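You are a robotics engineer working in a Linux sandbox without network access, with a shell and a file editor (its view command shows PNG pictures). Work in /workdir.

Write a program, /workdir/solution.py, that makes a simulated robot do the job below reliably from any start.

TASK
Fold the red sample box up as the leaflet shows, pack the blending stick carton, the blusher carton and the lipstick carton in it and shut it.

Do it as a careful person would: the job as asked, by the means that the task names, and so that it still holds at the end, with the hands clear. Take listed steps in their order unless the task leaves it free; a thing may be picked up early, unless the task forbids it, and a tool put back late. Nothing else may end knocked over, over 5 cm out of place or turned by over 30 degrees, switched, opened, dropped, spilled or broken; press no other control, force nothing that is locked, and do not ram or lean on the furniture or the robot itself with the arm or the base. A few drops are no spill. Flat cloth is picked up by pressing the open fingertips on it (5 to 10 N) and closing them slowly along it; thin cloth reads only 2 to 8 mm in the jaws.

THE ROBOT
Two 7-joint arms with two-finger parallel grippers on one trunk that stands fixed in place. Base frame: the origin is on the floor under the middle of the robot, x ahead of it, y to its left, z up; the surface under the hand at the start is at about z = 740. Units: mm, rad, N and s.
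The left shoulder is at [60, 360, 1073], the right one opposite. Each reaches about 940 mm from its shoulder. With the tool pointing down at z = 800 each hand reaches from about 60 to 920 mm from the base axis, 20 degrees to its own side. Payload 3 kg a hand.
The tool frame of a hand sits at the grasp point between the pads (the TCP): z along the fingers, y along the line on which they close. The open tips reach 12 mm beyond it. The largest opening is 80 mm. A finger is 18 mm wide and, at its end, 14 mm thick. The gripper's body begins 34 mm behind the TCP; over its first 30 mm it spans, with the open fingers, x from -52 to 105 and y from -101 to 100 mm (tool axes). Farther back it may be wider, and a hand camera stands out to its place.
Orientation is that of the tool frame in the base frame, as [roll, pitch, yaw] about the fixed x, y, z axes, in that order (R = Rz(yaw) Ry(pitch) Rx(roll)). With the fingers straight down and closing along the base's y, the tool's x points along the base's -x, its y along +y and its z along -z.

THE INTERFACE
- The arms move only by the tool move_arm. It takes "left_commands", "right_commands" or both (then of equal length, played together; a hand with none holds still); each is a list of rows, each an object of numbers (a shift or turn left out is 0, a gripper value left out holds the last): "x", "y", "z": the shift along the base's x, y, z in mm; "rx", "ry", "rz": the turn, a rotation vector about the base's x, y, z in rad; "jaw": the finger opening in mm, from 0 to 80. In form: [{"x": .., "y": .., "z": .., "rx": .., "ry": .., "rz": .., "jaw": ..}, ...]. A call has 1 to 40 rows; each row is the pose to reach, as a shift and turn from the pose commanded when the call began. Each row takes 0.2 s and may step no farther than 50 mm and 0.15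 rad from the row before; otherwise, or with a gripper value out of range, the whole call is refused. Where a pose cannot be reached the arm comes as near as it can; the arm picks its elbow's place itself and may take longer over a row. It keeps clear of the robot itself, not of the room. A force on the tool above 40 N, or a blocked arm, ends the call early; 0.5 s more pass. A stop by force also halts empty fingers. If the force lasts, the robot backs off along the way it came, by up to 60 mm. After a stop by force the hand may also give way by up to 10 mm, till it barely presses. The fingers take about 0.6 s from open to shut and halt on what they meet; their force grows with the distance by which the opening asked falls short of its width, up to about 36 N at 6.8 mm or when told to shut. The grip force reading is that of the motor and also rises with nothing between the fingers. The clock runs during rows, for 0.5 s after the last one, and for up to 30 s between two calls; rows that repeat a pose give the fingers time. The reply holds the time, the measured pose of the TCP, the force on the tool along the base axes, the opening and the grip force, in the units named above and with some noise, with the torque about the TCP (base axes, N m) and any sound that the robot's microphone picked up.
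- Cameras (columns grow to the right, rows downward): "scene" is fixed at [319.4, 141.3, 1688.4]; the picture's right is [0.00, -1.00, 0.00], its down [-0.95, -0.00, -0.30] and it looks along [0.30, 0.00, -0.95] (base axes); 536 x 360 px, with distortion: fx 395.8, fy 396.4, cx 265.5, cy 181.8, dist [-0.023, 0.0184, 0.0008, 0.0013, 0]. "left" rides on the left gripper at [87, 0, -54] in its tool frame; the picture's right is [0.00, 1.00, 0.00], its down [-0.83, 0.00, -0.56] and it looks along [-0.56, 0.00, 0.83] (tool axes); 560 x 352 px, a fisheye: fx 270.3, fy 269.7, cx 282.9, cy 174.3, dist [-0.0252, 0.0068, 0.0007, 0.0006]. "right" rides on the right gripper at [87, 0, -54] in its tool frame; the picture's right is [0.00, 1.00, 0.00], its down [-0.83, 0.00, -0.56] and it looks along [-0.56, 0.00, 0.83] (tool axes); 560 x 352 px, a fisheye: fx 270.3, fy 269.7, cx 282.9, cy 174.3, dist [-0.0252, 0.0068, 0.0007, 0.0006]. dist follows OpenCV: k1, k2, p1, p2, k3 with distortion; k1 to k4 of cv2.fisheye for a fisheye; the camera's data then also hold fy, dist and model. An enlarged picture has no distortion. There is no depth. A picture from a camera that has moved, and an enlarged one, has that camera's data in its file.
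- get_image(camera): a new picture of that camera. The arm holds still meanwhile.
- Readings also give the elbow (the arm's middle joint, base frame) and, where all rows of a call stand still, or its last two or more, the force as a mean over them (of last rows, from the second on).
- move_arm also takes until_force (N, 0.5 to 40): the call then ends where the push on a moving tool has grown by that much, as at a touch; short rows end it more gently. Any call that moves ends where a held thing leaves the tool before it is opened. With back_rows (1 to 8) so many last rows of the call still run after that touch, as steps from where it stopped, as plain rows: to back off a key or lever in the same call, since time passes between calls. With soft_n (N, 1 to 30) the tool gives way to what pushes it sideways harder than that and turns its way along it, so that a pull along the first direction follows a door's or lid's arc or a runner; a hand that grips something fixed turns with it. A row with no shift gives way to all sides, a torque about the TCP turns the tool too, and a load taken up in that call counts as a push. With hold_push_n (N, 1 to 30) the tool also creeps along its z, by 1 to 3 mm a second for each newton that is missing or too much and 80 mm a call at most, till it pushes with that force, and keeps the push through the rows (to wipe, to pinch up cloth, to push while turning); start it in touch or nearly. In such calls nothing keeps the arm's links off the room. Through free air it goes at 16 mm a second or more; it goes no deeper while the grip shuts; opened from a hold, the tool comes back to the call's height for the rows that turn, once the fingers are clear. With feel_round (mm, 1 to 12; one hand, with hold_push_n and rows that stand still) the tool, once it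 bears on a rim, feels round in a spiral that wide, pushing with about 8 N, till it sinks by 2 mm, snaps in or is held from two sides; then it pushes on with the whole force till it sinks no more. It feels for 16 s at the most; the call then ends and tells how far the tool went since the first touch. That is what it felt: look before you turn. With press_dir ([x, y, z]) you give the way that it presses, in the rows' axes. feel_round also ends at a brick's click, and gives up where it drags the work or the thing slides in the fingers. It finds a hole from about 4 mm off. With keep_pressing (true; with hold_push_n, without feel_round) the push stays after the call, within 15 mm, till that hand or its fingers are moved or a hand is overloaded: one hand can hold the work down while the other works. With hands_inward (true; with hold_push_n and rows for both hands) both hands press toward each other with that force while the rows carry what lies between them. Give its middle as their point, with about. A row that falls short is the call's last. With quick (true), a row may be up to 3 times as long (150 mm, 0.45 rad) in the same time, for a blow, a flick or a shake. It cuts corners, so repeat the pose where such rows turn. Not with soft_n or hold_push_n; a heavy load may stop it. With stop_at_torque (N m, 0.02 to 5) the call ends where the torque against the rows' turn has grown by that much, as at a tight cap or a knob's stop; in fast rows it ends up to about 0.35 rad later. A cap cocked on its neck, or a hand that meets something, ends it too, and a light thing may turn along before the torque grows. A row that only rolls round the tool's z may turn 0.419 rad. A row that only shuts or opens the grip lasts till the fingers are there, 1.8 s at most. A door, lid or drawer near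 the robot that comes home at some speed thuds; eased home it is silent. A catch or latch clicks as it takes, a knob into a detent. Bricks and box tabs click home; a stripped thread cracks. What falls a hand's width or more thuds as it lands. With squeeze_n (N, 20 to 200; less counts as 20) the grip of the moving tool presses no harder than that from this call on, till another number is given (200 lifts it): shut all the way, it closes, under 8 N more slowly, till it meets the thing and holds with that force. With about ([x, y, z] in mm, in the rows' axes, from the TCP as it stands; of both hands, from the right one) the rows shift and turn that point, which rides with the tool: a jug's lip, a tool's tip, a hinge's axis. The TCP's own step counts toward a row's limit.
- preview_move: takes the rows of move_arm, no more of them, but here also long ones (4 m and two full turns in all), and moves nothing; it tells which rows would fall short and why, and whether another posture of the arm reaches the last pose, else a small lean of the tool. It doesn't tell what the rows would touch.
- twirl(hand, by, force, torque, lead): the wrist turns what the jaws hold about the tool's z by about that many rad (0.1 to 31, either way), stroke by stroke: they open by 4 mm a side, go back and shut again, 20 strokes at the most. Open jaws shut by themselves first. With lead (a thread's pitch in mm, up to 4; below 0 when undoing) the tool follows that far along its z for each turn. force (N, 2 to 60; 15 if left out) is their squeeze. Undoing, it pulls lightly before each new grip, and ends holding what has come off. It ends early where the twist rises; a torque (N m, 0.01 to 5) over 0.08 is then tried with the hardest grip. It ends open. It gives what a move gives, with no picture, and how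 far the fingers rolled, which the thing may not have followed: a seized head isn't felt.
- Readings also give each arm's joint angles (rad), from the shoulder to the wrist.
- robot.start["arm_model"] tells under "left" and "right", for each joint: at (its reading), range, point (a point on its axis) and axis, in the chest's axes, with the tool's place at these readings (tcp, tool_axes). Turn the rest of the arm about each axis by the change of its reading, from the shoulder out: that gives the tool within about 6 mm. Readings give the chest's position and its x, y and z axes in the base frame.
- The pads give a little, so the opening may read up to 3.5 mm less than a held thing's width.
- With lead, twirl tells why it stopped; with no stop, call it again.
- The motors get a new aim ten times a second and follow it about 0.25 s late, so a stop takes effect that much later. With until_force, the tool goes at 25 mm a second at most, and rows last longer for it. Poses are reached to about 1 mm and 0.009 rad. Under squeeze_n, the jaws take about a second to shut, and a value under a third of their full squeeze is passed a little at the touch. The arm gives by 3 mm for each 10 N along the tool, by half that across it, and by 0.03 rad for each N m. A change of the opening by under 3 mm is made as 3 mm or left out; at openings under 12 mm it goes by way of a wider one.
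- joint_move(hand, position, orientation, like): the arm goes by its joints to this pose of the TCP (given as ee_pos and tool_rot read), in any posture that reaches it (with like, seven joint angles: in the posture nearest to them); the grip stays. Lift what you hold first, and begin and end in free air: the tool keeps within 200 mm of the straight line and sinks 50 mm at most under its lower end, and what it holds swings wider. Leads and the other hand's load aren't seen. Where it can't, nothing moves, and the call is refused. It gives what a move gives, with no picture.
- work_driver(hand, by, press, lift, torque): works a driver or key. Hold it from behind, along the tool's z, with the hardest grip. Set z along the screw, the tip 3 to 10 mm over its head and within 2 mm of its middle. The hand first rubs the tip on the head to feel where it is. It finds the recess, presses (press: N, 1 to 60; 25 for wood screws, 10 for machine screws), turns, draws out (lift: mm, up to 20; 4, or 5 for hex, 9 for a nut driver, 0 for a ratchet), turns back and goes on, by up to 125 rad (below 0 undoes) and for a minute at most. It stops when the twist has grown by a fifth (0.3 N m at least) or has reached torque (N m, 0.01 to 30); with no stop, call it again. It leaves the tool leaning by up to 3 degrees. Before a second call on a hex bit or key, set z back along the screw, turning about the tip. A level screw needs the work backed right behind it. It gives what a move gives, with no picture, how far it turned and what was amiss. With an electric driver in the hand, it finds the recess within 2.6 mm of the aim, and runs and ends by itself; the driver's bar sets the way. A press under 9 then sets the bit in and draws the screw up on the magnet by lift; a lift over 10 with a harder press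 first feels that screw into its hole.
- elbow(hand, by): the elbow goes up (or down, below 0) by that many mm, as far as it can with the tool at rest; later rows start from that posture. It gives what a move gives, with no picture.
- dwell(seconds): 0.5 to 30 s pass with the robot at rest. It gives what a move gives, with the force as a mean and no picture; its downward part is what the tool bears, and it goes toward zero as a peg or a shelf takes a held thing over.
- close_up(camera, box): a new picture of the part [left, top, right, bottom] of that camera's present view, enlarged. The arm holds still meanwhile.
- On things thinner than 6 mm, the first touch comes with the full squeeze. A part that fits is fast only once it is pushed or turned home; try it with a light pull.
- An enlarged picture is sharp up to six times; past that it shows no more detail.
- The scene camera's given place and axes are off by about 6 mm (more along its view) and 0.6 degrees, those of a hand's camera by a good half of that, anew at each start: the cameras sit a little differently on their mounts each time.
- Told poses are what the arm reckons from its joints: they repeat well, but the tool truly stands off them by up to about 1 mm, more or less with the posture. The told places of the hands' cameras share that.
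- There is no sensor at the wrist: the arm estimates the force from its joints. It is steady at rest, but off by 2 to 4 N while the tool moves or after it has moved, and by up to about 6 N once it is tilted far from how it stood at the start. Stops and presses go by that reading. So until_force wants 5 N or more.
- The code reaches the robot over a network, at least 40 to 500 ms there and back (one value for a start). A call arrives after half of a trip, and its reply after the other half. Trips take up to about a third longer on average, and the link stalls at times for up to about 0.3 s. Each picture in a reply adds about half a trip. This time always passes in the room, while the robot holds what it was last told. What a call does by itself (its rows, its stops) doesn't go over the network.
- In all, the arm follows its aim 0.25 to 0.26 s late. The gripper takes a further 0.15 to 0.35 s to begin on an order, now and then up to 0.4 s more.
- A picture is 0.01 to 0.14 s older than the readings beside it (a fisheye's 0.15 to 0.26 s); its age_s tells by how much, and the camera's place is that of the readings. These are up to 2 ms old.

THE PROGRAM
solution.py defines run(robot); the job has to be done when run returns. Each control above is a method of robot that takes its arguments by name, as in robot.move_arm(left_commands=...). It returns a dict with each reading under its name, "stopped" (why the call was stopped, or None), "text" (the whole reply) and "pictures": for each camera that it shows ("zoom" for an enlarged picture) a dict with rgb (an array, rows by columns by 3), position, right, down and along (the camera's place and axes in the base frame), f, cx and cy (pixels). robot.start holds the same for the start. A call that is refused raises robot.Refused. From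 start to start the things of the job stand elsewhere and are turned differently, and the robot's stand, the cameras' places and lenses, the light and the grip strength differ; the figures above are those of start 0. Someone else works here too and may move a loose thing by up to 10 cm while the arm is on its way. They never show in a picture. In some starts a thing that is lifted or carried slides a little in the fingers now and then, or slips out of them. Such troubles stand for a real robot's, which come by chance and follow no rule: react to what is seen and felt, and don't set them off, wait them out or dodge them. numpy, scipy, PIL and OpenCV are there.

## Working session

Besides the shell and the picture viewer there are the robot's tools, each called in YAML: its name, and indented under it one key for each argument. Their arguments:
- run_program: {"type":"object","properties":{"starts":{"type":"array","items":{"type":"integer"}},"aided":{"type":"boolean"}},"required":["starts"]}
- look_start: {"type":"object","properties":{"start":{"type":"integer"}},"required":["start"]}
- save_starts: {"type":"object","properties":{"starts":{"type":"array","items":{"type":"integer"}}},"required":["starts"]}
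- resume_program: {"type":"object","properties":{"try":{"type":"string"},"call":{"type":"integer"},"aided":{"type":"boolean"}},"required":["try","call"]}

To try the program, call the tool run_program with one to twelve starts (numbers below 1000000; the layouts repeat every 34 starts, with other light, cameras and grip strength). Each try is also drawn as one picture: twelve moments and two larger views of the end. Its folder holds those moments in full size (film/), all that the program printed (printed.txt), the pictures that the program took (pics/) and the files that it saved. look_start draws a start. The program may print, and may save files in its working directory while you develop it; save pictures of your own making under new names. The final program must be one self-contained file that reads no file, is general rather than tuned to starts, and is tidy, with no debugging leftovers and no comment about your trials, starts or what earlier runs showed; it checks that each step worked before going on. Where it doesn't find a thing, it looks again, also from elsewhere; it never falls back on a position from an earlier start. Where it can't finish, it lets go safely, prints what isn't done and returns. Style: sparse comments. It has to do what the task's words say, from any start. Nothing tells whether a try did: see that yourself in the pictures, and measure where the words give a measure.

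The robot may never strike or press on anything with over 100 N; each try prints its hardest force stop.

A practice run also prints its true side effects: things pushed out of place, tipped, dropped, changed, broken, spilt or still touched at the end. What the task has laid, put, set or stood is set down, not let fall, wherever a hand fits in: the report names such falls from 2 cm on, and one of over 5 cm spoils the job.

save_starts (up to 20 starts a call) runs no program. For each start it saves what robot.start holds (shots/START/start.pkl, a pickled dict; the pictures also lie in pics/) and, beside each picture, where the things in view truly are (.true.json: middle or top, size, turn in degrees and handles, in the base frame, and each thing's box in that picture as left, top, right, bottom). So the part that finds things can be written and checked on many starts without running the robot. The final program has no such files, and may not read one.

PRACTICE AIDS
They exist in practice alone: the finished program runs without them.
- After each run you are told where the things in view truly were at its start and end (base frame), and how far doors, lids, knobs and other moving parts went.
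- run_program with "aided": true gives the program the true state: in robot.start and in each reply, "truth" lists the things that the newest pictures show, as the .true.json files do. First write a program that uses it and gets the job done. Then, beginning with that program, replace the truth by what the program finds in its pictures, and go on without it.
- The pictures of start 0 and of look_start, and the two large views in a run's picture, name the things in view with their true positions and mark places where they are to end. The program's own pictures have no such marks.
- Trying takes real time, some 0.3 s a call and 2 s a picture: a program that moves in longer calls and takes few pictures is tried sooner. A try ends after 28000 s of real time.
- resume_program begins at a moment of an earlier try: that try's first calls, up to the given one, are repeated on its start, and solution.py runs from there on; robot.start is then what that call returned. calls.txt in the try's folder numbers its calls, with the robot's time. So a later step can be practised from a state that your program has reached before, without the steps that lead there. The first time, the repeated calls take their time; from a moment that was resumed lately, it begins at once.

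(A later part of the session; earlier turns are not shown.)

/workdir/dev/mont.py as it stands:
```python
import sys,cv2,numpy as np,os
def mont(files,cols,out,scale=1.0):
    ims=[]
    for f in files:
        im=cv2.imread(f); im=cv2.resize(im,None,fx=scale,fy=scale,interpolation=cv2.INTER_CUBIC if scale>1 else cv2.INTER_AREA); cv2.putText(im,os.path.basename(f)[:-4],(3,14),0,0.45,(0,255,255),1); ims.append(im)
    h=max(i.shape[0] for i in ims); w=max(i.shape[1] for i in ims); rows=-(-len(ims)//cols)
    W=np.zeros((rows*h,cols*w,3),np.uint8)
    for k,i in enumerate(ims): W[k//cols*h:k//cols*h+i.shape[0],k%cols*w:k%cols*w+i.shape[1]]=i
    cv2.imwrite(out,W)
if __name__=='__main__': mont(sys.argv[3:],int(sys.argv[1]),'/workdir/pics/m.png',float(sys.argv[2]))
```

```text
truly, at the start (base frame, mm): red sample box middle [666.0, 44.0, 741.0], turned 77.0 degrees; blending stick carton middle [516.0, 269.0, 750.0], turned -139.0 degrees; red sample box inside top [664.0, 44.0, 743.0], turned 77.0 degrees; blusher carton middle [619.0, -220.0, 749.0], turned -54.0 degrees; lipstick carton middle [621.0, -300.0, 751.0], turned 31.0 degrees; red sample box right back ear middle [615.0, 171.0, 741.0], turned to 0.0 degrees (shut 90.0, open 0.0); red sample box right side middle [691.0, 154.0, 741.0], turned to 0.0 degrees (shut 90.0, open 0.0); red sample box right lid wing middle [539.0, 178.0, 741.0], turned to 0.0 degrees (shut 90.0, open 0.0); red sample box right front ear middle [769.0, 136.0, 741.0], turned to -0.0 degrees (shut 90.0, open 0.0); gold applicator head middle [688.0, 397.0, 762.0], turned -96.0 degrees; gold applicator head middle [607.0, 394.0, 762.0], turned -78.0 degrees; red sample box left back ear middle [564.0, -49.0, 741.0], turned to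 0.0 degrees (shut 90.0, open 0.0); red sample box left lid wing middle [493.0, -21.0, 741.0], turned to 0.0 degrees (shut 90.0, open 0.0); red sample box back wall middle [589.0, 61.0, 741.0], turned to -0.0 degrees (shut 90.0, open 0.0); red sample box left side middle [640.0, -66.0, 741.0], turned to 0.0 degrees (shut 90.0, open 0.0); red sample box lid middle [518.0, 78.0, 741.0], turned to -0.0 degrees (shut 90.0, open 0.0)
truly, at the end (base frame, mm): red sample box middle [533.0, -69.0, 741.0], turned -2.0 degrees; red sample box inside top [533.0, -67.0, 743.0], turned -2.0 degrees; red sample box wall top middle [531.0, -123.0, 785.0], turned to 80.5 degrees (shut 90.0, open 0.0); red sample box lid flap middle [531.0, -114.0, 767.0], turned to 86.5 degrees (shut 90.0, open 0.0); red sample box front wall middle [531.0, -126.0, 763.0], turned to 89.4 degrees (shut 90.0, open 0.0); red sample box inner wall middle [531.0, -119.0, 765.0], turned to 98.4 degrees (shut 90.0, open 0.0); red sample box lid middle [533.0, -62.0, 785.0], turned to 92.9 degrees (shut 90.0, open 0.0); red sample box left side middle [441.0, -66.0, 763.0], turned to 89.3 degrees (shut 90.0, open 0.0); red sample box right side middle [625.0, -72.0, 763.0], turned to 89.3 degrees (shut 90.0, open 0.0); red sample box back wall middle [535.0, -11.0, 763.0], turned to 87.0 degrees (shut 90.0, open 0.0); gold applicator head middle [607.0, 394.0, 762.0], turned -78.0 degrees; gold applicator head middle [688.0, 397.0, 762.0], turned -96.0 degrees; gold applicator head middle [605.0, 458.0, 762.0], turned -91.0 degrees; gold applicator head middle [692.0, 459.0, 762.0], turned -100.0 degrees
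truly, parts that move: red sample box right back ear turns from 90 (shut) to 0 (open) degrees: 0 at the start, -23.6 to 155.5 on the way, 89.3 at the end; red sample box right side turns from 90 (shut) to 0 (open) degrees: 0 at the start, 0 to 144.5 on the way, 89.3 at the end; red sample box right lid wing turns from 90 (shut) to 0 (open) degrees: 0 at the start, 0 to 156.3 on the way, 92.6 at the end; red sample box right front ear turns from 90 (shut) to 0 (open) degrees: -0 at the start, -23.6 to 157.1 on the way, 89.5 at the end; red sample box left back ear turns from 90 (shut) to 0 (open) degrees: 0 at the start, -27.9 to 156.6 on the way, 89.3 at the end; red sample box left lid wing turns from 90 (shut) to 0 (open) degrees: 0 at the start, -0.4 to 160.3 on the way, 95.1 at the end; red sample box back wall turns from 90 (shut) to 0 (open) degrees: -0 at the start, -0.3 to 90.6 on the way, 87 at the end; red sample box left side turns from 90 (shut) to 0 (open) degrees: 0 at the start, -0.7 to 146.4 on the way, 89.3 at the end

start 3532: the program ran to its end; ended at 1331 s after 736 calls; force stops 1, the hardest at 40 N; side effects: none; picture: runs/075_start3532/film.png
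truly, at the start (base frame, mm): red sample box middle [597.0, -59.0, 741.0], turned -93.0 degrees; blending stick carton middle [604.0, 254.0, 750.0], turned -19.0 degrees; red sample box inside top [599.0, -59.0, 743.0], turned -93.0 degrees; blusher carton middle [673.0, -307.0, 749.0], turned -168.0 degrees; lipstick carton middle [578.0, -345.0, 751.0], turned 42.0 degrees; red sample box right side middle [592.0, -172.0, 741.0], turned to 0.0 degrees (shut 90.0, open 0.0); red sample box left front ear middle [523.0, 58.0, 741.0], turned to -0.0 degrees (shut 90.0, open 0.0); red sample box left side middle [603.0, 54.0, 741.0], turned to 0.0 degrees (shut 90.0, open 0.0); red sample box right front ear middle [511.0, -167.0, 741.0], turned to -0.0 degrees (shut 90.0, open 0.0); red sample box right back ear middle [669.0, -175.0, 741.0], turned to 0.0 degrees (shut 90.0, open 0.0); gold applicator head middle [607.0, 344.0, 762.0], turned -78.0 degrees; red sample box left back ear middle [680.0, 50.0, 741.0], turned to 0.0 degrees (shut 90.0, open 0.0); gold applicator head middle [688.0, 347.0, 762.0], turned -96.0 degrees; red sample box right lid wing middle [746.0, -169.0, 741.0], turned to 0.0 degrees (shut 90.0, open 0.0); gold applicator head middle [605.0, 408.0, 762.0], turned -91.0 degrees; red sample box front wall middle [519.0, -55.0, 741.0], turned to -0.0 degrees (shut 90.0, open 0.0)
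truly, at the end (base frame, mm): red sample box middle [533.0, -84.0, 741.0], turned -3.0 degrees; red sample box inside top [533.0, -82.0, 743.0], turned -3.0 degrees; red sample box wall top middle [531.0, -137.0, 785.0], turned to 80.1 degrees (shut 90.0, open 0.0); red sample box lid flap middle [531.0, -129.0, 766.0], turned to 86.1 degrees (shut 90.0, open 0.0); red sample box front wall middle [530.0, -140.0, 763.0], turned to 89.4 degrees (shut 90.0, open 0.0); red sample box inner wall middle [531.0, -133.0, 765.0], turned to 98.8 degrees (shut 90.0, open 0.0); red sample box lid middle [534.0, -76.0, 784.0], turned to 93.4 degrees (shut 90.0, open 0.0); red sample box left side middle [442.0, -79.0, 763.0], turned to 89.4 degrees (shut 90.0, open 0.0); red sample box right side middle [625.0, -88.0, 763.0], turned to 89.4 degrees (shut 90.0, open 0.0); red sample box back wall middle [536.0, -26.0, 763.0], turned to 87.1 degrees (shut 90.0, open 0.0); gold applicator head middle [607.0, 344.0, 762.0], turned -78.0 degrees; gold applicator head middle [688.0, 347.0, 762.0], turned -96.0 degrees; gold applicator head middle [605.0, 408.0, 762.0], turned -91.0 degrees; gold applicator head middle [692.0, 409.0, 762.0], turned -100.0 degrees; red cap middle [565.0, 503.0, 752.0], turned 0.0 degrees
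truly, parts that move: red sample box right side turns from 90 (shut) to 0 (open) degrees: 0 at the start, 0 to 144.9 on the way, 89.4 at the end; red sample box left front ear turns from 90 (shut) to 0 (open) degrees: -0 at the start, -29.3 to 157.5 on the way, 89.5 at the end; red sample box left side turns from 90 (shut) to 0 (open) degrees: 0 at the start, -0.7 to 146.9 on the way, 89.4 at the end; red sample box right front ear turns from 90 (shut) to 0 (open) degrees: -0 at the start, -24.7 to 157.8 on the way, 89.5 at the end; red sample box right back ear turns from 90 (shut) to 0 (open) degrees: 0 at the start, -24.7 to 155.7 on the way, 89.3 at the end; red sample box left back ear turns from 90 (shut) to 0 (open) degrees: 0 at the start, -29.2 to 155.4 on the way, 89.3 at the end; red sample box right lid wing turns from 90 (shut) to 0 (open) degrees: 0 at the start, 0 to 155.6 on the way, 92.2 at the end; red sample box front wall turns from 90 (shut) to 0 (open) degrees: -0 at the start, -0 to 91.2 on the way, 89.4 at the end

start 3533: the program ran to its end; ended at 1321 s after 753 calls; force stops 0; side effects: none; picture: runs/075_start3533/film.png
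truly, at the start (base frame, mm): red sample box middle [619.0, 35.0, 741.0], turned 118.0 degrees; blending stick carton middle [421.0, 293.0, 750.0], turned -84.0 degrees; red sample box inside top [618.0, 35.0, 743.0], turned 118.0 degrees; blusher carton middle [467.0, -283.0, 749.0], turned 7.0 degrees; lipstick carton middle [644.0, -215.0, 751.0], turned -168.0 degrees; red sample box left lid wing middle [532.0, -127.0, 741.0], turned to 0.0 degrees (shut 90.0, open 0.0); red sample box lid flap middle [425.0, -68.0, 741.0], turned to 0.0 degrees (shut 90.0, open 0.0); red sample box right side middle [566.0, 135.0, 741.0], turned to 0.0 degrees (shut 90.0, open 0.0); red sample box left back ear middle [604.0, -101.0, 741.0], turned to 0.0 degrees (shut 90.0, open 0.0); red sample box right back ear middle [498.0, 99.0, 741.0], turned to 0.0 degrees (shut 90.0, open 0.0); red sample box lid middle [486.0, -36.0, 741.0], turned to -0.0 degrees (shut 90.0, open 0.0); red sample box right front ear middle [637.0, 173.0, 741.0], turned to -0.0 degrees (shut 90.0, open 0.0); red sample box back wall middle [550.0, -1.0, 741.0], turned to -0.0 degrees (shut 90.0, open 0.0); red sample box right lid wing middle [436.0, 54.0, 741.0], turned to 0.0 degrees (shut 90.0, open 0.0); red sample box front wall middle [689.0, 72.0, 741.0], turned to -0.0 degrees (shut 90.0, open 0.0); red sample box wall top middle [711.0, 84.0, 741.0], turned to -0.0 degrees (shut 90.0, open 0.0)
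truly, at the end (base frame, mm): red sample box middle [419.0, -70.0, 741.0], turned -5.0 degrees; red sample box inside top [420.0, -68.0, 743.0], turned -5.0 degrees; red sample box wall top middle [415.0, -123.0, 785.0], turned to 81.0 degrees (shut 90.0, open 0.0); red sample box lid flap middle [415.0, -115.0, 766.0], turned to 86.0 degrees (shut 90.0, open 0.0); red sample box front wall middle [414.0, -126.0, 763.0], turned to 89.4 degrees (shut 90.0, open 0.0); red sample box inner wall middle [415.0, -119.0, 764.0], turned to 97.9 degrees (shut 90.0, open 0.0); red sample box lid middle [420.0, -63.0, 784.0], turned to 93.5 degrees (shut 90.0, open 0.0); red sample box right side middle [511.0, -78.0, 763.0], turned to 89.5 degrees (shut 90.0, open 0.0); red sample box left side middle [328.0, -62.0, 763.0], turned to 89.5 degrees (shut 90.0, open 0.0); red sample box back wall middle [424.0, -12.0, 763.0], turned to 87.1 degrees (shut 90.0, open 0.0); gold applicator head middle [507.0, 394.0, 762.0], turned -78.0 degrees; gold applicator head middle [588.0, 397.0, 762.0], turned -96.0 degrees; gold applicator head middle [505.0, 458.0, 762.0], turned -91.0 degrees; gold applicator head middle [592.0, 459.0, 762.0], turned -100.0 degrees
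truly, parts that move: red sample box left lid wing turns from 90 (shut) to 0 (open) degrees: 0 at the start, 0 to 162.7 on the way, 96.6 at the end; red sample box lid flap turns from 90 (shut) to 0 (open) degrees: 0 at the start, 0 to 108.2 on the way, 86 at the end; red sample box right side turns from 90 (shut) to 0 (open) degrees: 0 at the start, 0 to 146.3 on the way, 89.5 at the end; red sample box left back ear turns from 90 (shut) to 0 (open) degrees: 0 at the start, -27.9 to 157.4 on the way, 89.3 at the end; red sample box right back ear turns from 90 (shut) to 0 (open) degrees: 0 at the start, -27.9 to 155 on the way, 90 at the end; red sample box lid turns from 90 (shut) to 0 (open) degrees: -0 at the start, -3.2 to 93.5 on the way, 93.5 at the end; red sample box right front ear turns from 90 (shut) to 0 (open) degrees: -0 at the start, -27.9 to 159.3 on the way, 89.5 at the end; red sample box back wall turns from 90 (shut) to 0 (open) degrees: -0 at the start, -0.5 to 90.8 on the way, 87.1 at the end

start 3534: the program ran to its end; ended at 1207 s after 704 calls; force stops 1, the hardest at 40 N; side effects: none; picture: runs/075_start3534/film.png
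truly, at the start (base frame, mm): red sample box middle [597.0, -44.0, 741.0], turned -78.0 degrees; blending stick carton middle [643.0, 214.0, 750.0], turned -50.0 degrees; red sample box inside top [599.0, -44.0, 743.0], turned -78.0 degrees; blusher carton middle [684.0, -236.0, 749.0], turned 147.0 degrees; lipstick carton middle [545.0, -268.0, 751.0], turned -153.0 degrees; red sample box left side middle [575.0, 67.0, 741.0], turned to 0.0 degrees (shut 90.0, open 0.0); red sample box left back ear middle [651.0, 82.0, 741.0], turned to 0.0 degrees (shut 90.0, open 0.0); red sample box right front ear middle [541.0, -171.0, 741.0], turned to -0.0 degrees (shut 90.0, open 0.0); gold applicator head middle [607.0, 394.0, 762.0], turned -78.0 degrees; red sample box left front ear middle [496.0, 51.0, 741.0], turned to -0.0 degrees (shut 90.0, open 0.0); red sample box right side middle [620.0, -155.0, 741.0], turned to 0.0 degrees (shut 90.0, open 0.0); gold applicator head middle [688.0, 397.0, 762.0], turned -96.0 degrees; red sample box left lid wing middle [727.0, 87.0, 741.0], turned to 0.0 degrees (shut 90.0, open 0.0); red sample box inner wall middle [472.0, -70.0, 741.0], turned to -0.0 degrees (shut 90.0, open 0.0); red sample box wall top middle [496.0, -65.0, 741.0], turned to -0.0 degrees (shut 90.0, open 0.0); red sample box front wall middle [521.0, -60.0, 741.0], turned to -0.0 degrees (shut 90.0, open 0.0)
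truly, at the end (base frame, mm): red sample box inside top [534.0, -71.0, 743.0], turned -2.0 degrees; red sample box wall top middle [532.0, -126.0, 785.0], turned to 80.2 degrees (shut 90.0, open 0.0); red sample box lid flap middle [533.0, -118.0, 767.0], turned to 86.6 degrees (shut 90.0, open 0.0); red sample box front wall middle [532.0, -129.0, 763.0], turned to 89.4 degrees (shut 90.0, open 0.0); red sample box inner wall middle [532.0, -122.0, 765.0], turned to 98.7 degrees (shut 90.0, open 0.0); red sample box lid middle [534.0, -65.0, 785.0], turned to 92.9 degrees (shut 90.0, open 0.0); red sample box left side middle [442.0, -69.0, 763.0], turned to 89.4 degrees (shut 90.0, open 0.0); red sample box right side middle [626.0, -76.0, 763.0], turned to 89.4 degrees (shut 90.0, open 0.0); red sample box back wall middle [536.0, -15.0, 763.0], turned to 87.0 degrees (shut 90.0, open 0.0); gold applicator head middle [607.0, 394.0, 762.0], turned -78.0 degrees; gold applicator head middle [688.0, 397.0, 762.0], turned -96.0 degrees; gold applicator head middle [605.0, 458.0, 762.0], turned -91.0 degrees; gold applicator head middle [692.0, 459.0, 762.0], turned -100.0 degrees
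truly, parts that move: red sample box left side turns from 90 (shut) to 0 (open) degrees: 0 at the start, -0.4 to 145.2 on the way, 89.4 at the end; red sample box left back ear turns from 90 (shut) to 0 (open) degrees: 0 at the start, -25.6 to 158.9 on the way, 89.3 at the end; red sample box right front ear turns from 90 (shut) to 0 (open) degrees: -0 at the start, -26 to 155.8 on the way, 89.5 at the end; red sample box left front ear turns from 90 (shut) to 0 (open) degrees: -0 at the start, -25.6 to 158.3 on the way, 89.5 at the end; red sample box right side turns from 90 (shut) to 0 (open) degrees: 0 at the start, 0 to 145.4 on the way, 89.4 at the end; red sample box left lid wing turns from 90 (shut) to 0 (open) degrees: 0 at the start, 0 to 160.1 on the way, 95 at the end; red sample box inner wall turns from 90 (shut) to 0 (open) degrees: -0 at the start, -0 to 108.1 on the way, 98.7 at the end; red sample box wall top turns from 90 (shut) to 0 (open) degrees: -0 at the start, -0 to 98.7 on the way, 80.2 at the end

start 3535: the program ran to its end; ended at 1113 s after 702 calls; force stops 0; side effects: none; picture: runs/075_start3535/film.png
truly, at the start (base frame, mm): red sample box middle [502.0, -24.0, 741.0], turned -67.0 degrees; blending stick carton middle [408.0, 162.0, 750.0], turned 93.0 degrees; red sample box inside top [504.0, -23.0, 743.0], turned -67.0 degrees; blusher carton middle [483.0, -261.0, 749.0], turned 132.0 degrees; lipstick carton middle [601.0, -210.0, 751.0], turned 44.0 degrees; red sample box left lid wing middle [605.0, 130.0, 741.0], turned to 0.0 degrees (shut 90.0, open 0.0); red sample box left back ear middle [531.0, 110.0, 741.0], turned to 0.0 degrees (shut 90.0, open 0.0); red sample box right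 front ear middle [472.0, -159.0, 741.0], turned to -0.0 degrees (shut 90.0, open 0.0); red sample box left side middle [459.0, 80.0, 741.0], turned to 0.0 degrees (shut 90.0, open 0.0); red sample box lid middle [642.0, 34.0, 741.0], turned to -0.0 degrees (shut 90.0, open 0.0); red sample box right side middle [546.0, -129.0, 741.0], turned to 0.0 degrees (shut 90.0, open 0.0); red sample box back wall middle [575.0, 6.0, 741.0], turned to -0.0 degrees (shut 90.0, open 0.0); red sample box lid flap middle [705.0, 61.0, 741.0], turned to 0.0 degrees (shut 90.0, open 0.0); gold applicator head middle [588.0, 397.0, 762.0], turned -96.0 degrees; gold applicator head middle [507.0, 394.0, 762.0], turned -78.0 degrees; red sample box right back ear middle [617.0, -98.0, 741.0], turned to 0.0 degrees (shut 90.0, open 0.0)
truly, at the end (base frame, mm): red sample box inside top [427.0, -69.0, 743.0], turned -2.0 degrees; red sample box wall top middle [425.0, -124.0, 785.0], turned to 79.2 degrees (shut 90.0, open 0.0); red sample box lid flap middle [425.0, -116.0, 767.0], turned to 86.3 degrees (shut 90.0, open 0.0); red sample box front wall middle [424.0, -127.0, 763.0], turned to 89.4 degrees (shut 90.0, open 0.0); red sample box inner wall middle [425.0, -120.0, 765.0], turned to 99.7 degrees (shut 90.0, open 0.0); red sample box lid middle [427.0, -64.0, 784.0], turned to 93.2 degrees (shut 90.0, open 0.0); red sample box left lid wing middle [342.0, -62.0, 769.0], turned to 95.6 degrees (shut 90.0, open 0.0); red sample box left side middle [335.0, -67.0, 763.0], turned to 89.4 degrees (shut 90.0, open 0.0); red sample box right side middle [518.0, -74.0, 763.0], turned to 89.4 degrees (shut 90.0, open 0.0); red sample box back wall middle [429.0, -13.0, 763.0],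 turned to 87.1 degrees (shut 90.0, open 0.0); gold applicator head middle [507.0, 394.0, 762.0], turned -78.0 degrees; gold applicator head middle [588.0, 397.0, 762.0], turned -96.0 degrees; gold applicator head middle [505.0, 458.0, 762.0], turned -91.0 degrees; gold applicator head middle [592.0, 459.0, 762.0], turned -100.0 degrees
truly, parts that move: red sample box left lid wing turns from 90 (shut) to 0 (open) degrees: 0 at the start, 0 to 161.1 on the way, 95.6 at the end; red sample box left back ear turns from 90 (shut) to 0 (open) degrees: 0 at the start, -27.9 to 158.4 on the way, 89.3 at the end; red sample box right front ear turns from 90 (shut) to 0 (open) degrees: -0 at the start, -26.1 to 158.3 on the way, 89.5 at the end; red sample box left side turns from 90 (shut) to 0 (open) degrees: 0 at the start, -0.2 to 146.6 on the way, 89.4 at the end; red sample box lid turns from 90 (shut) to 0 (open) degrees: -0 at the start, -3.1 to 93.2 on the way, 93.2 at the end; red sample box right side turns from 90 (shut) to 0 (open) degrees: 0 at the start, 0 to 145.4 on the way, 89.4 at the end; red sample box back wall turns from 90 (shut) to 0 (open) degrees: -0 at the start, -0.4 to 90.6 on the way, 87.1 at the end; red sample box lid flap turns from 90 (shut) to 0 (open) degrees: 0 at the start, 0 to 111 on the way, 86.3 at the end
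```

```bash
cd /workdir && python3 - <<'E'
import glob,os,re,cv2,sys
sys.path.insert(0,'dev')
from mont import mont
out=[]
for d in sorted(glob.glob('runs/074_start*')+glob.glob('runs/075_start*')):
    fs=sorted(glob.glob(d+'/pics/*.png'),key=lambda f:int(os.path.basename(f).split('_')[0]))
    if open(d+'/printed.txt').read().strip(): print(d,open(d+'/printed.txt').read())
    for tag,f in (('in',fs[-6]),('end',fs[-2])):
        g=f'/tmp/{tag}_{d[-4:]}.png'
        cv2.imwrite(g,cv2.imread(f)[70:250,140:420]); out.append(g)
mont(out,8,'pics/m.png',0.7)
E
awk '{$1="";$2="";$3="";print}' runs/074_start3522/calls.txt | sort | uniq -c | sort -rn | head; grep -n "Stopped\|stopped" solution.py; ls dev
```

```text
    451    move_arm
    102    joint_move
     78    get_image
     71    dwell
28:class Stopped(Exception):
32:class FellShort(Stopped):
620:            raise Stopped(str(why))
652:            why = self.call('move_arm', **commands, **options)['stopped']
659:                    raise Stopped(why)
671:        raise Stopped('a move kept stopping')
684:            why = self.call('joint_move', hand=hand, position=p.tolist(), orientation=angles, like=ELBOW_OUT)['stopped']
685:        except Stopped:
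689:            raise Stopped(why)
1210:            except Stopped:
1225:            except Stopped:
1362:            raise Stopped('the carton slipped out')
1392:        except Stopped:
1479:    except (GiveUp, Stopped) as why:
1484:        except Stopped as again:
arm.py
arms_log.py
build.sh
chk.py
col.py
ev.py
faults.py
final_060.py
final_065.py
final_067.py
final_073.py
geo.py
hook.py
lay.py
lg.py
lk.py
mk.sh
model.py
mont.py
rect.py
resume.py
src_056
src_058
src_059
src_060
src_065
src_067
src_073
steps.py
sub.py
sum.py
sv.py
t1.py
t2.py
t3.py
t4.py
t5.py
t6.py
t7.py
t8.py
topdown.py
vt.py
x0.py
x1.py
```

View /workdir/pics/m.png

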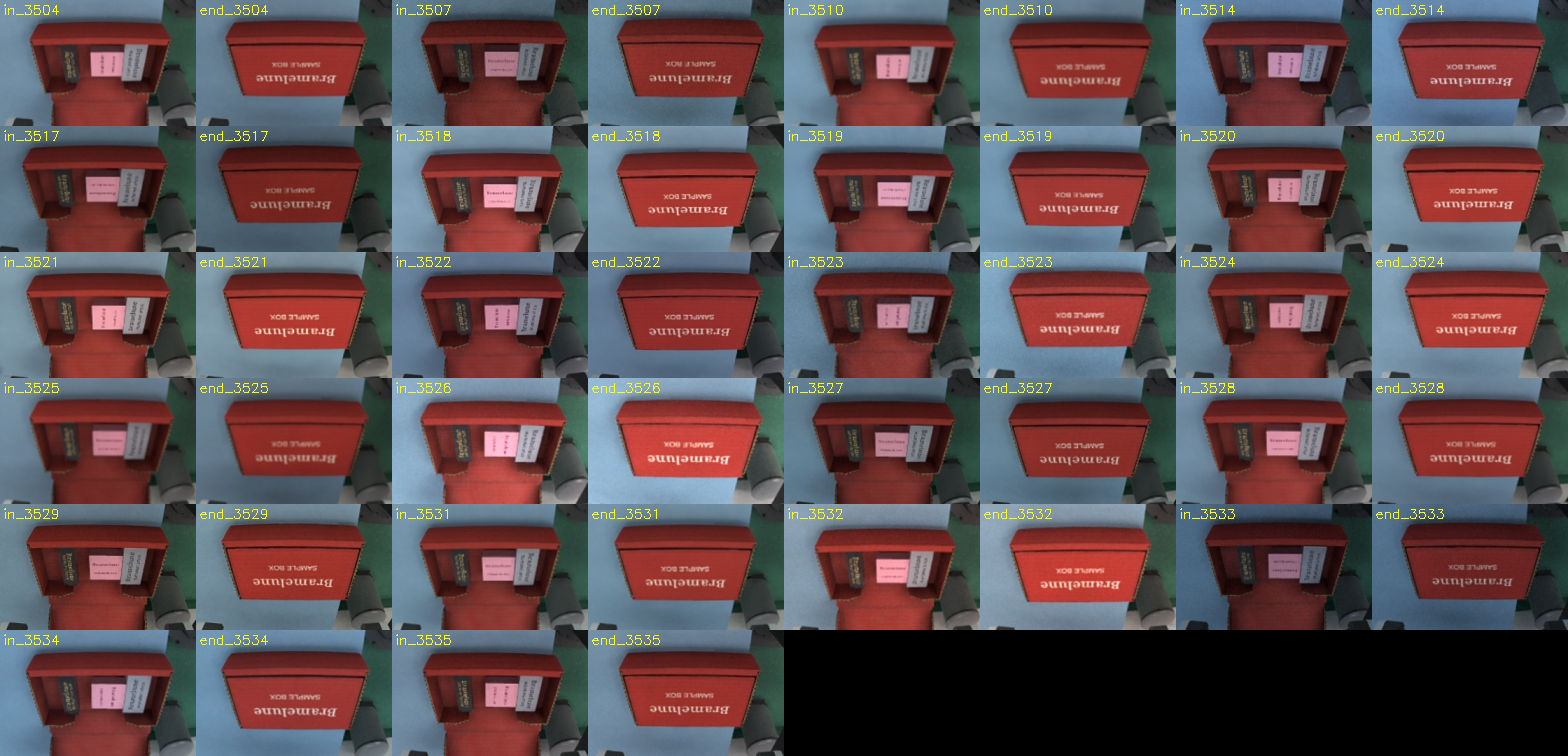

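```bash
cd /workdir && cat dev/build.sh; echo ----; cat dev/hook.py; echo ----; sed -n 612,700p solution.py
```

```text
#!/bin/bash
# dev/build.sh [final]: builds solution.py from src/ (with the dev hook unless "final"); dev/extra.py is appended if it exists
cd /workdir; cat src/*.py > solution.py
if [ "$1" != final ]; then cat dev/hook.py >> solution.py; [ -f dev/extra.py ] && cat dev/extra.py >> solution.py; fi
python3 -m py_compile solution.py
----


# ======== dev hook
import json as _json, inspect as _inspect, pickle as _pickle
_T={}; _P={}; _N=[0]
def _pr(*a): print(*a,file=open('hook.txt','a'))
def _short(n): return (''.join(w[0] for w in n[14:].split()) or 'box') if n.startswith('red sample box') else n
_K={'side+':'rs','side-':'ls','front ear+':'rfe','front ear-':'lfe','back ear+':'rbe','back ear-':'lbe','front wall':'fw','wall top':'wt','inner wall':'iw','back wall':'bw','lid':'l','flap':'lf','wing+':'rlw','wing-':'llw'}
_call=Hands.call
def _c(self,control,**a):
    st=[f for f in _inspect.stack(0)[1:] if f.function not in ('move','one','rise','reach','travel','swing_elbow_out','wait','see','_c')]; where=f'{st[0].function}:{st[0].lineno}'
    try: r=_call(self,control,**a)
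    except Stopped as e: _pr('  REFUSED',where,str(e)[:150]); raise
    _N[0]+=1
    if r.get('truth') and control in ('get_image',):
        t=r['truth']; _T.clear(); _T.update({_short(x['name']):x for x in (t['things'] if isinstance(t,dict) else t)})
    t=r.get('truth') or []
    for x in (t['things'] if isinstance(t,dict) else t):
        if x['name'].endswith('carton') or x['name']=='red sample box':
            c=V(*x['centre']); o=_P.get(x['name'],c); _P[x['name']]=c
            if np.linalg.norm(c-o)>22 and st[0].function not in ('square','lower','put','tip_over') and not (x['name'].endswith('carton') and x['name'].startswith('blend') and abs(c[2]-753)<2): _pr('  MOVED',_N[0],where,x['name'][:7],o.astype(int).tolist(),(c-o).astype(int).tolist())
    extra=[l for l in r['text'].split('\n') if ('out of reach' in l or not l.startswith(('left','right','clock','chest','stop','picture'))) and control!='get_image']
    if r['stopped'] and 'until_force' not in a and not ('left the tool' in r['stopped'] and not self.carrying): _pr('  STOP',_N[0],where,r['stopped'][:70])
    elif extra and not r['stopped']: _pr('  T',_N[0],where,str(extra)[:170])
    open('log.jsonl','a').write(_json.dumps({'n':_N[0],'tag':where,'control':control,'o':self.origin.tolist(),'A':self.axes.tolist(),'stopped':r['stopped'],**{k:np.array(v).tolist() for k,v in r.items() if k.startswith(('left_','right_','clock'))},'truth':r.get('truth')})+'\n')
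    return r
Hands.call=_c
_look=Job.look
def _l(self,scan=(),expected=None):
    b0=self.box
    fr=_inspect.stack(0)[1]; name=fr.frame.f_locals['act'].__name__ if 'act' in fr.frame.f_locals else fr.function
    try: q=_look(self,scan,expected)
    except GiveUp: _pr(name,'LOOK FAILED',_N[0],{k:round(v['now']) for k,v in _T.items() if abs(v.get('now',0))>2}); raise
    b=self.box; o=f"{_N[0]} {name} q{q:.2f} ({b['x']-self.station[0]:.0f},{b['y']-self.station[1]:.0f},{b['yaw']:.0f})"
    d=np.hypot(b['x']-b0['x'],b['y']-b0['y'])
    if d>16: o+=f' JUMP{d:.0f}'
    if 'box' in _T:
        t=_T['box']; e=(b['x']-t['centre'][0],b['y']-t['centre'][1],wrap(b['yaw']-t['yaw']))
        if max(map(abs,e))>2 or t['tilt']: o+=' ERR%.1f,%.1f,%.1f'%e+f" t{t['tilt']}"
    for n,k in _K.items():
        t=_T.get(k,{}).get('now')
        if n in (scan or {}) or t is not None and abs(t-b[n])>6: o+=f" {k}={b[n]:.0f}"+('' if t is None else f'/{t:.0f}')
    _pr(o); _save(self); return q
Job.look=_l
def _save(self):
    import os
    _pickle.dump({k:getattr(self,k) for k in ('blue','mount','box','cartons','station')},open(f'state_{_N[0]}.pkl','wb'))
    if not os.path.exists('table.pkl'): _pickle.dump(self.table.__dict__,open('table.pkl','wb'))
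_put=Job.put
def _p(self,name,*a):
    ok=_put(self,name,*a); c=self.cartons[name]; t=_T.get(name+' carton')
    _pr(_N[0],'put',name[:7],ok,f"({c['x']-self.box['x']:.0f},{c['y']-self.box['y']:.0f},{c['yaw']:.0f})",'' if t is None else 'err %.0f,%.0f,%.0f z%.0f'%(c['x']-t['centre'][0],c['y']-t['centre'][1],wrap(c['yaw']-t['yaw'],90),t['foot_top_z'][0]-740)); return ok
Job.put=_p
_refind=Job.refind
def _r(self,*name): _pr(_N[0],'refind',name); return _refind(self,*name)
Job.refind=_r

_let=let_lid_up
def let_lid_up(h): _pr(_N[0],'LID NOT TUCKED'); _let(h)

_fc=fit_carton
def fit_carton(views,c,b):
    r,q=_fc(views,c,b); d=np.hypot(r['x']-c['x'],r['y']-c['y'])
    if (d>12 or q<0.55) and _inspect.stack(0)[1].function!='<genexpr>': _pr('  CARTON',_N[0],_inspect.stack(0)[1].function,c['name'][:7],f'd{d:.0f} q{q:.2f}')
    return r,q

_dc=Job.drag_clear
def _d(self,hand,c,grip):
    r=_dc(self,hand,c,grip)
    if r: _pr('  DRAG',_N[0],c['name'][:7],self.in_box_frame(c)[:2].round(),self.in_box_frame(self.cartons[c['name']])[:2].round())
    return r
Job.drag_clear=_d
----
    def pose(self, hand):
        p, R = self.aim[hand]
        return self.axes.T @ (p - self.origin), self.axes.T @ R, None

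    def call(self, control, **arguments):
        try:
            self.reading = {**self.reading, **getattr(self.robot, control)(**arguments)}
        except self.robot.Refused as why:
            raise Stopped(str(why))
        self.clicks += sum(line.count('click') for line in self.reading['text'].splitlines() if line.startswith('heard'))
        return self.reading

    def rows(self, ways, step, turn):
        """Both hands' ways cut into equal numbers of short steps."""
        rows = {hand: [(*self.aim[hand], None)] for hand in ways}
        for i in range(max(map(len, ways.values()))):
            legs = {}
            for hand, way in ways.items():
                p, R, jaw = way[min(i, len(way) - 1)] if way else self.pose(hand)
                p0, R0, _ = rows[hand][-1]
                spin = Rotation.from_matrix(self.axes @ R @ R0.T).as_rotvec()
                legs[hand] = p0, R0, self.origin + self.axes @ p - p0, spin, jaw
            n = int(np.ceil(max(max(np.linalg.norm(leg[2]) / step, np.linalg.norm(leg[3]) / turn, 1) for leg in legs.values())))
            for hand, (p0, R0, shift, spin, jaw) in legs.items():
                rows[hand] += [(p0 + shift * k / n, Rotation.from_rotvec(spin * k / n).as_matrix() @ R0, jaw)
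                               for k in range(1, n + 1)]
        return {hand: r[1:] for hand, r in rows.items()}

    def command(self, hand, p, R, jaw):
        p0, R0 = self.aim[hand]
        values = map(float, (*(p - p0), *Rotation.from_matrix(R @ R0.T).as_rotvec()))
        return {**dict(zip(('x', 'y', 'z', 'rx', 'ry', 'rz'), values)), **({} if jaw is None else {'jaw': float(jaw)})}

    def move(self, right=(), left=(), step=40, turn=0.13, **options):
        """Returns whether a touch that was asked for ended the move."""
        ways = {'right': right, 'left': left}
        rows = self.rows(ways, step, turn)
        moving = [hand for hand in ways if ways[hand]]
        for _ in range(12):
            commands = {hand + '_commands': [self.command(hand, *row) for row in rows[hand][:40]] for hand in moving}
            why = self.call('move_arm', **commands, **options)['stopped']
            done = 40
            if why:
                self.aim = {hand: self.measured(hand) for hand in ways}
                if 'left the tool' not in why and 'until_force' in options:
                    return True
                if 'left the tool' not in why or self.carrying:
                    raise Stopped(why)
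                # Card sliding off a finger also counts as a lost thing: both hands go on from there.
                row = re.search(r'row (\d+)', why)
                done, moving = max(int(row.group(1)) - 2, 0) if row else 0, list(ways)
            else:
                self.aim.update({hand: rows[hand][:40][-1][:2] for hand in moving})
                if any(np.linalg.norm(self.measured(hand)[0] - self.aim[hand][0]) > 20 for hand in moving):
                    self.aim = {hand: self.measured(hand) for hand in ways}
                    raise FellShort('a hand fell short of its pose')
            rows = {hand: r[done:] for hand, r in rows.items()}
            if not rows['left']:
                return False
        raise Stopped('a move kept stopping')

    def one(self, hand, *way, **options):
        return self.move(**{hand: way}, **options)

    def rise(self, hand, by_mm, step=15):
        self.one(hand, moved(self.pose(hand), z=by_mm), step=step)

    def swing_elbow_out(self, hand):
        """Keeps the arms apart. Returns whether it could: close to the trunk there may be no such posture."""
        p, R = self.aim[hand]
        angles = Rotation.from_matrix(R).as_euler('xyz').tolist()
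        try:
            why = self.call('joint_move', hand=hand, position=p.tolist(), orientation=angles, like=ELBOW_OUT)['stopped']
        except Stopped:
            return False
        if why:
            self.aim = {hand: self.measured(hand) for hand in SHOULDER}
            raise Stopped(why)
        return True

    def travel(self, *ways):
        """A fast move high over the table. An arm that has wound itself up gets a fresh posture and goes on."""
        try:
            self.move(*ways, step=45, turn=0.145)
        except FellShort:
            for hand in SHOULDER:
                self.swing_elbow_out(hand)
            self.move(*ways, step=45, turn=0.145)
```

```bash
cd /workdir && ls dev/extra.py 2>/dev/null; dev/build.sh && tail -3 solution.py
```

```text
    if r: _pr('  DRAG',_N[0],c['name'][:7],self.in_box_frame(c)[:2].round(),self.in_box_frame(self.cartons[c['name']])[:2].round())
    return r
Job.drag_clear=_d
```

run_program:
  starts: [3522,3532,3534]
  aided: true

```text
start 3522: the program ran to its end; ended at 1417 s after 707 calls; force stops 1, the hardest at 40 N; side effects: none; picture: runs/076_start3522/film.png
truly, at the start (base frame, mm): red sample box middle [598.0, -60.0, 741.0], turned -78.0 degrees; blending stick carton middle [652.0, 233.0, 750.0], turned 21.0 degrees; red sample box inside top [600.0, -60.0, 743.0], turned -78.0 degrees; blusher carton middle [592.0, -286.0, 749.0], turned -71.0 degrees; lipstick carton middle [685.0, -331.0, 751.0], turned -150.0 degrees; red sample box right front ear middle [543.0, -187.0, 741.0], turned to -0.0 degrees (shut 90.0, open 0.0); red sample box right side middle [621.0, -171.0, 741.0], turned to 0.0 degrees (shut 90.0, open 0.0); red sample box inner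 wall middle [473.0, -86.0, 741.0], turned to -0.0 degrees (shut 90.0, open 0.0); red sample box wall top middle [497.0, -81.0, 741.0], turned to -0.0 degrees (shut 90.0, open 0.0); red sample box front wall middle [521.0, -76.0, 741.0], turned to -0.0 degrees (shut 90.0, open 0.0); red sample box left back ear middle [651.0, 66.0, 741.0], turned to 0.0 degrees (shut 90.0, open 0.0); red sample box left side middle [575.0, 51.0, 741.0], turned to 0.0 degrees (shut 90.0, open 0.0); red sample box right back ear middle [697.0, -155.0, 741.0], turned to 0.0 degrees (shut 90.0, open 0.0); gold applicator head middle [557.0, 294.0, 762.0], turned -78.0 degrees; gold applicator head middle [638.0, 297.0, 762.0], turned -96.0 degrees; red sample box left front ear middle [496.0, 34.0, 741.0], turned to -0.0 degrees (shut 90.0, open 0.0)
truly, at the end (base frame, mm): red sample box middle [482.0, -130.0, 741.0], turned -2.0 degrees; red sample box inside top [482.0, -128.0, 743.0], turned -2.0 degrees; red sample box wall top middle [480.0, -183.0, 785.0], turned to 79.3 degrees (shut 90.0, open 0.0); red sample box lid flap middle [480.0, -175.0, 766.0], turned to 86.1 degrees (shut 90.0, open 0.0); red sample box front wall middle [479.0, -186.0, 763.0], turned to 89.4 degrees (shut 90.0, open 0.0); red sample box inner wall middle [480.0, -179.0, 765.0], turned to 99.5 degrees (shut 90.0, open 0.0); red sample box lid middle [482.0, -123.0, 784.0], turned to 93.4 degrees (shut 90.0, open 0.0); red sample box left side middle [390.0, -126.0, 763.0], turned to 89.5 degrees (shut 90.0, open 0.0); red sample box right side middle [573.0, -134.0, 763.0], turned to 89.4 degrees (shut 90.0, open 0.0); red sample box back wall middle [484.0, -72.0, 763.0], turned to 87.1 degrees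 (shut 90.0, open 0.0); gold applicator head middle [557.0, 294.0, 762.0], turned -78.0 degrees; gold applicator head middle [638.0, 297.0, 762.0], turned -96.0 degrees; gold applicator head middle [555.0, 358.0, 762.0], turned -91.0 degrees; gold applicator head middle [642.0, 359.0, 762.0], turned -100.0 degrees; red cap middle [515.0, 454.0, 752.0], turned 0.0 degrees; red cap middle [569.0, 453.0, 752.0], turned 0.0 degrees
truly, parts that move: red sample box right front ear turns from 90 (shut) to 0 (open) degrees: -0 at the start, -22.3 to 157.5 on the way, 89.5 at the end; red sample box right side turns from 90 (shut) to 0 (open) degrees: 0 at the start, 0 to 144 on the way, 89.4 at the end; red sample box inner wall turns from 90 (shut) to 0 (open) degrees: -0 at the start, -0 to 109.4 on the way, 99.5 at the end; red sample box wall top turns from 90 (shut) to 0 (open) degrees: -0 at the start, -0 to 98.3 on the way, 79.3 at the end; red sample box front wall turns from 90 (shut) to 0 (open) degrees: -0 at the start, -0.1 to 90.8 on the way, 89.4 at the end; red sample box left back ear turns from 90 (shut) to 0 (open) degrees: 0 at the start, -34.7 to 157.6 on the way, 89.3 at the end; red sample box left side turns from 90 (shut) to 0 (open) degrees: 0 at the start, -0.5 to 148.1 on the way, 89.5 at the end; red sample box right back ear turns from 90 (shut) to 0 (open) degrees: 0 at the start, -22.3 to 155.1 on the way, 89.3 at the end

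start 3532: the program ran to its end; ended at 1299 s after 718 calls; force stops 0; side effects: none; picture: runs/076_start3532/film.png
truly, at the start (base frame, mm): red sample box middle [597.0, -59.0, 741.0], turned -93.0 degrees; blending stick carton middle [604.0, 254.0, 750.0], turned -19.0 degrees; red sample box inside top [599.0, -59.0, 743.0], turned -93.0 degrees; blusher carton middle [673.0, -307.0, 749.0], turned -168.0 degrees; lipstick carton middle [578.0, -345.0, 751.0], turned 42.0 degrees; red sample box right side middle [592.0, -172.0, 741.0], turned to 0.0 degrees (shut 90.0, open 0.0); red sample box left front ear middle [523.0, 58.0, 741.0], turned to -0.0 degrees (shut 90.0, open 0.0); red sample box left side middle [603.0, 54.0, 741.0], turned to 0.0 degrees (shut 90.0, open 0.0); red sample box right front ear middle [511.0, -167.0, 741.0], turned to -0.0 degrees (shut 90.0, open 0.0); red sample box right back ear middle [669.0, -175.0, 741.0], turned to 0.0 degrees (shut 90.0, open 0.0); gold applicator head middle [607.0, 344.0, 762.0], turned -78.0 degrees; red sample box left back ear middle [680.0, 50.0, 741.0], turned to 0.0 degrees (shut 90.0, open 0.0); gold applicator head middle [688.0, 347.0, 762.0], turned -96.0 degrees; red sample box right lid wing middle [746.0, -169.0, 741.0], turned to 0.0 degrees (shut 90.0, open 0.0); gold applicator head middle [605.0, 408.0, 762.0], turned -91.0 degrees; red sample box front wall middle [519.0, -55.0, 741.0], turned to -0.0 degrees (shut 90.0, open 0.0)
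truly, at the end (base frame, mm): red sample box middle [534.0, -84.0, 741.0], turned -3.0 degrees; red sample box inside top [534.0, -82.0, 743.0], turned -3.0 degrees; red sample box wall top middle [531.0, -137.0, 785.0], turned to 80.3 degrees (shut 90.0, open 0.0); red sample box lid flap middle [531.0, -129.0, 766.0], turned to 86.1 degrees (shut 90.0, open 0.0); red sample box front wall middle [531.0, -140.0, 763.0], turned to 89.4 degrees (shut 90.0, open 0.0); red sample box inner wall middle [531.0, -133.0, 765.0], turned to 98.6 degrees (shut 90.0, open 0.0); red sample box lid middle [534.0, -76.0, 784.0], turned to 93.4 degrees (shut 90.0, open 0.0); red sample box left side middle [442.0, -79.0, 763.0], turned to 89.4 degrees (shut 90.0, open 0.0); red sample box right side middle [625.0, -88.0, 763.0], turned to 89.4 degrees (shut 90.0, open 0.0); red sample box back wall middle [536.0, -26.0, 763.0], turned to 87.1 degrees (shut 90.0, open 0.0); gold applicator head middle [607.0, 344.0, 762.0], turned -78.0 degrees; gold applicator head middle [688.0, 347.0, 762.0], turned -96.0 degrees; gold applicator head middle [605.0, 408.0, 762.0], turned -91.0 degrees; gold applicator head middle [692.0, 409.0, 762.0], turned -100.0 degrees; red cap middle [565.0, 503.0, 752.0], turned 0.0 degrees
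truly, parts that move: red sample box right side turns from 90 (shut) to 0 (open) degrees: 0 at the start, 0 to 144.8 on the way, 89.4 at the end; red sample box left front ear turns from 90 (shut) to 0 (open) degrees: -0 at the start, -28.9 to 159.3 on the way, 89.5 at the end; red sample box left side turns from 90 (shut) to 0 (open) degrees: 0 at the start, -0.8 to 146.8 on the way, 89.4 at the end; red sample box right front ear turns from 90 (shut) to 0 (open) degrees: -0 at the start, -24.6 to 157.3 on the way, 89.5 at the end; red sample box right back ear turns from 90 (shut) to 0 (open) degrees: 0 at the start, -24.6 to 155.9 on the way, 89.3 at the end; red sample box left back ear turns from 90 (shut) to 0 (open) degrees: 0 at the start, -28.8 to 155.8 on the way, 89.3 at the end; red sample box right lid wing turns from 90 (shut) to 0 (open) degrees: 0 at the start, 0 to 156.4 on the way, 92.7 at the end; red sample box front wall turns from 90 (shut) to 0 (open) degrees: -0 at the start, -0.1 to 90.9 on the way, 89.4 at the end

start 3534: the program ran to its end; ended at 1209 s after 693 calls; force stops 0; side effects: none; picture: runs/076_start3534/film.png
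truly, at the start (base frame, mm): red sample box middle [597.0, -44.0, 741.0], turned -78.0 degrees; blending stick carton middle [643.0, 214.0, 750.0], turned -50.0 degrees; red sample box inside top [599.0, -44.0, 743.0], turned -78.0 degrees; blusher carton middle [684.0, -236.0, 749.0], turned 147.0 degrees; lipstick carton middle [545.0, -268.0, 751.0], turned -153.0 degrees; red sample box left side middle [575.0, 67.0, 741.0], turned to 0.0 degrees (shut 90.0, open 0.0); red sample box left back ear middle [651.0, 82.0, 741.0], turned to 0.0 degrees (shut 90.0, open 0.0); red sample box right front ear middle [541.0, -171.0, 741.0], turned to -0.0 degrees (shut 90.0, open 0.0); gold applicator head middle [607.0, 394.0, 762.0], turned -78.0 degrees; red sample box left front ear middle [496.0, 51.0, 741.0], turned to -0.0 degrees (shut 90.0, open 0.0); red sample box right side middle [620.0, -155.0, 741.0], turned to 0.0 degrees (shut 90.0, open 0.0); gold applicator head middle [688.0, 397.0, 762.0], turned -96.0 degrees; red sample box left lid wing middle [727.0, 87.0, 741.0], turned to 0.0 degrees (shut 90.0, open 0.0); red sample box inner wall middle [472.0, -70.0, 741.0], turned to -0.0 degrees (shut 90.0, open 0.0); red sample box wall top middle [496.0, -65.0, 741.0], turned to -0.0 degrees (shut 90.0, open 0.0); red sample box front wall middle [521.0, -60.0, 741.0], turned to -0.0 degrees (shut 90.0, open 0.0)
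truly, at the end (base frame, mm): red sample box inside top [529.0, -68.0, 743.0], turned -3.0 degrees; red sample box wall top middle [526.0, -124.0, 785.0], turned to 80.8 degrees (shut 90.0, open 0.0); red sample box lid flap middle [527.0, -115.0, 767.0], turned to 86.6 degrees (shut 90.0, open 0.0); red sample box front wall middle [526.0, -127.0, 763.0], turned to 89.4 degrees (shut 90.0, open 0.0); red sample box inner wall middle [526.0, -120.0, 764.0], turned to 98.1 degrees (shut 90.0, open 0.0); red sample box lid middle [530.0, -63.0, 785.0], turned to 92.9 degrees (shut 90.0, open 0.0); red sample box left side middle [438.0, -65.0, 763.0], turned to 89.4 degrees (shut 90.0, open 0.0); red sample box right side middle [621.0, -75.0, 763.0], turned to 89.4 degrees (shut 90.0, open 0.0); red sample box back wall middle [532.0, -12.0, 763.0], turned to 87.0 degrees (shut 90.0, open 0.0); gold applicator head middle [607.0, 394.0, 762.0], turned -78.0 degrees; gold applicator head middle [688.0, 397.0, 762.0], turned -96.0 degrees; gold applicator head middle [605.0, 458.0, 762.0], turned -91.0 degrees; gold applicator head middle [692.0, 459.0, 762.0], turned -100.0 degrees
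truly, parts that move: red sample box left side turns from 90 (shut) to 0 (open) degrees: 0 at the start, -0.6 to 145.8 on the way, 89.4 at the end; red sample box left back ear turns from 90 (shut) to 0 (open) degrees: 0 at the start, -27.3 to 157.6 on the way, 89.3 at the end; red sample box right front ear turns from 90 (shut) to 0 (open) degrees: -0 at the start, -24 to 157.2 on the way, 89.5 at the end; red sample box left front ear turns from 90 (shut) to 0 (open) degrees: -0 at the start, -27.3 to 157.8 on the way, 89.5 at the end; red sample box right side turns from 90 (shut) to 0 (open) degrees: 0 at the start, 0 to 144.6 on the way, 89.4 at the end; red sample box left lid wing turns from 90 (shut) to 0 (open) degrees: 0 at the start, 0 to 158.5 on the way, 94 at the end; red sample box inner wall turns from 90 (shut) to 0 (open) degrees: -0 at the start, -0 to 108.8 on the way, 98.1 at the end; red sample box wall top turns from 90 (shut) to 0 (open) degrees: -0 at the start, -0 to 98.8 on the way, 80.8 at the end
```

```bash
cd /workdir && cp dev/final_073.py solution.py && cmp solution.py runs/075_start3535/solution.py && echo restored; for d in runs/076_*; do echo $d; grep -n -B2 -A2 "STOP" $d/hook.txt | cut -c1-200; done
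```

```text
restored
runs/076_start3522
3-55 square q0.99 (51,39,-79)
4-72 square q0.98 (-12,17,-78)
5:  STOP 83 square:1205 stopped in row 4 (right hand): the force on the tool passed its limit 
6-89 square q0.98 (-14,18,-75)
7-106 square q0.99 (-16,3,-33)
runs/076_start3532
runs/076_start3534
```

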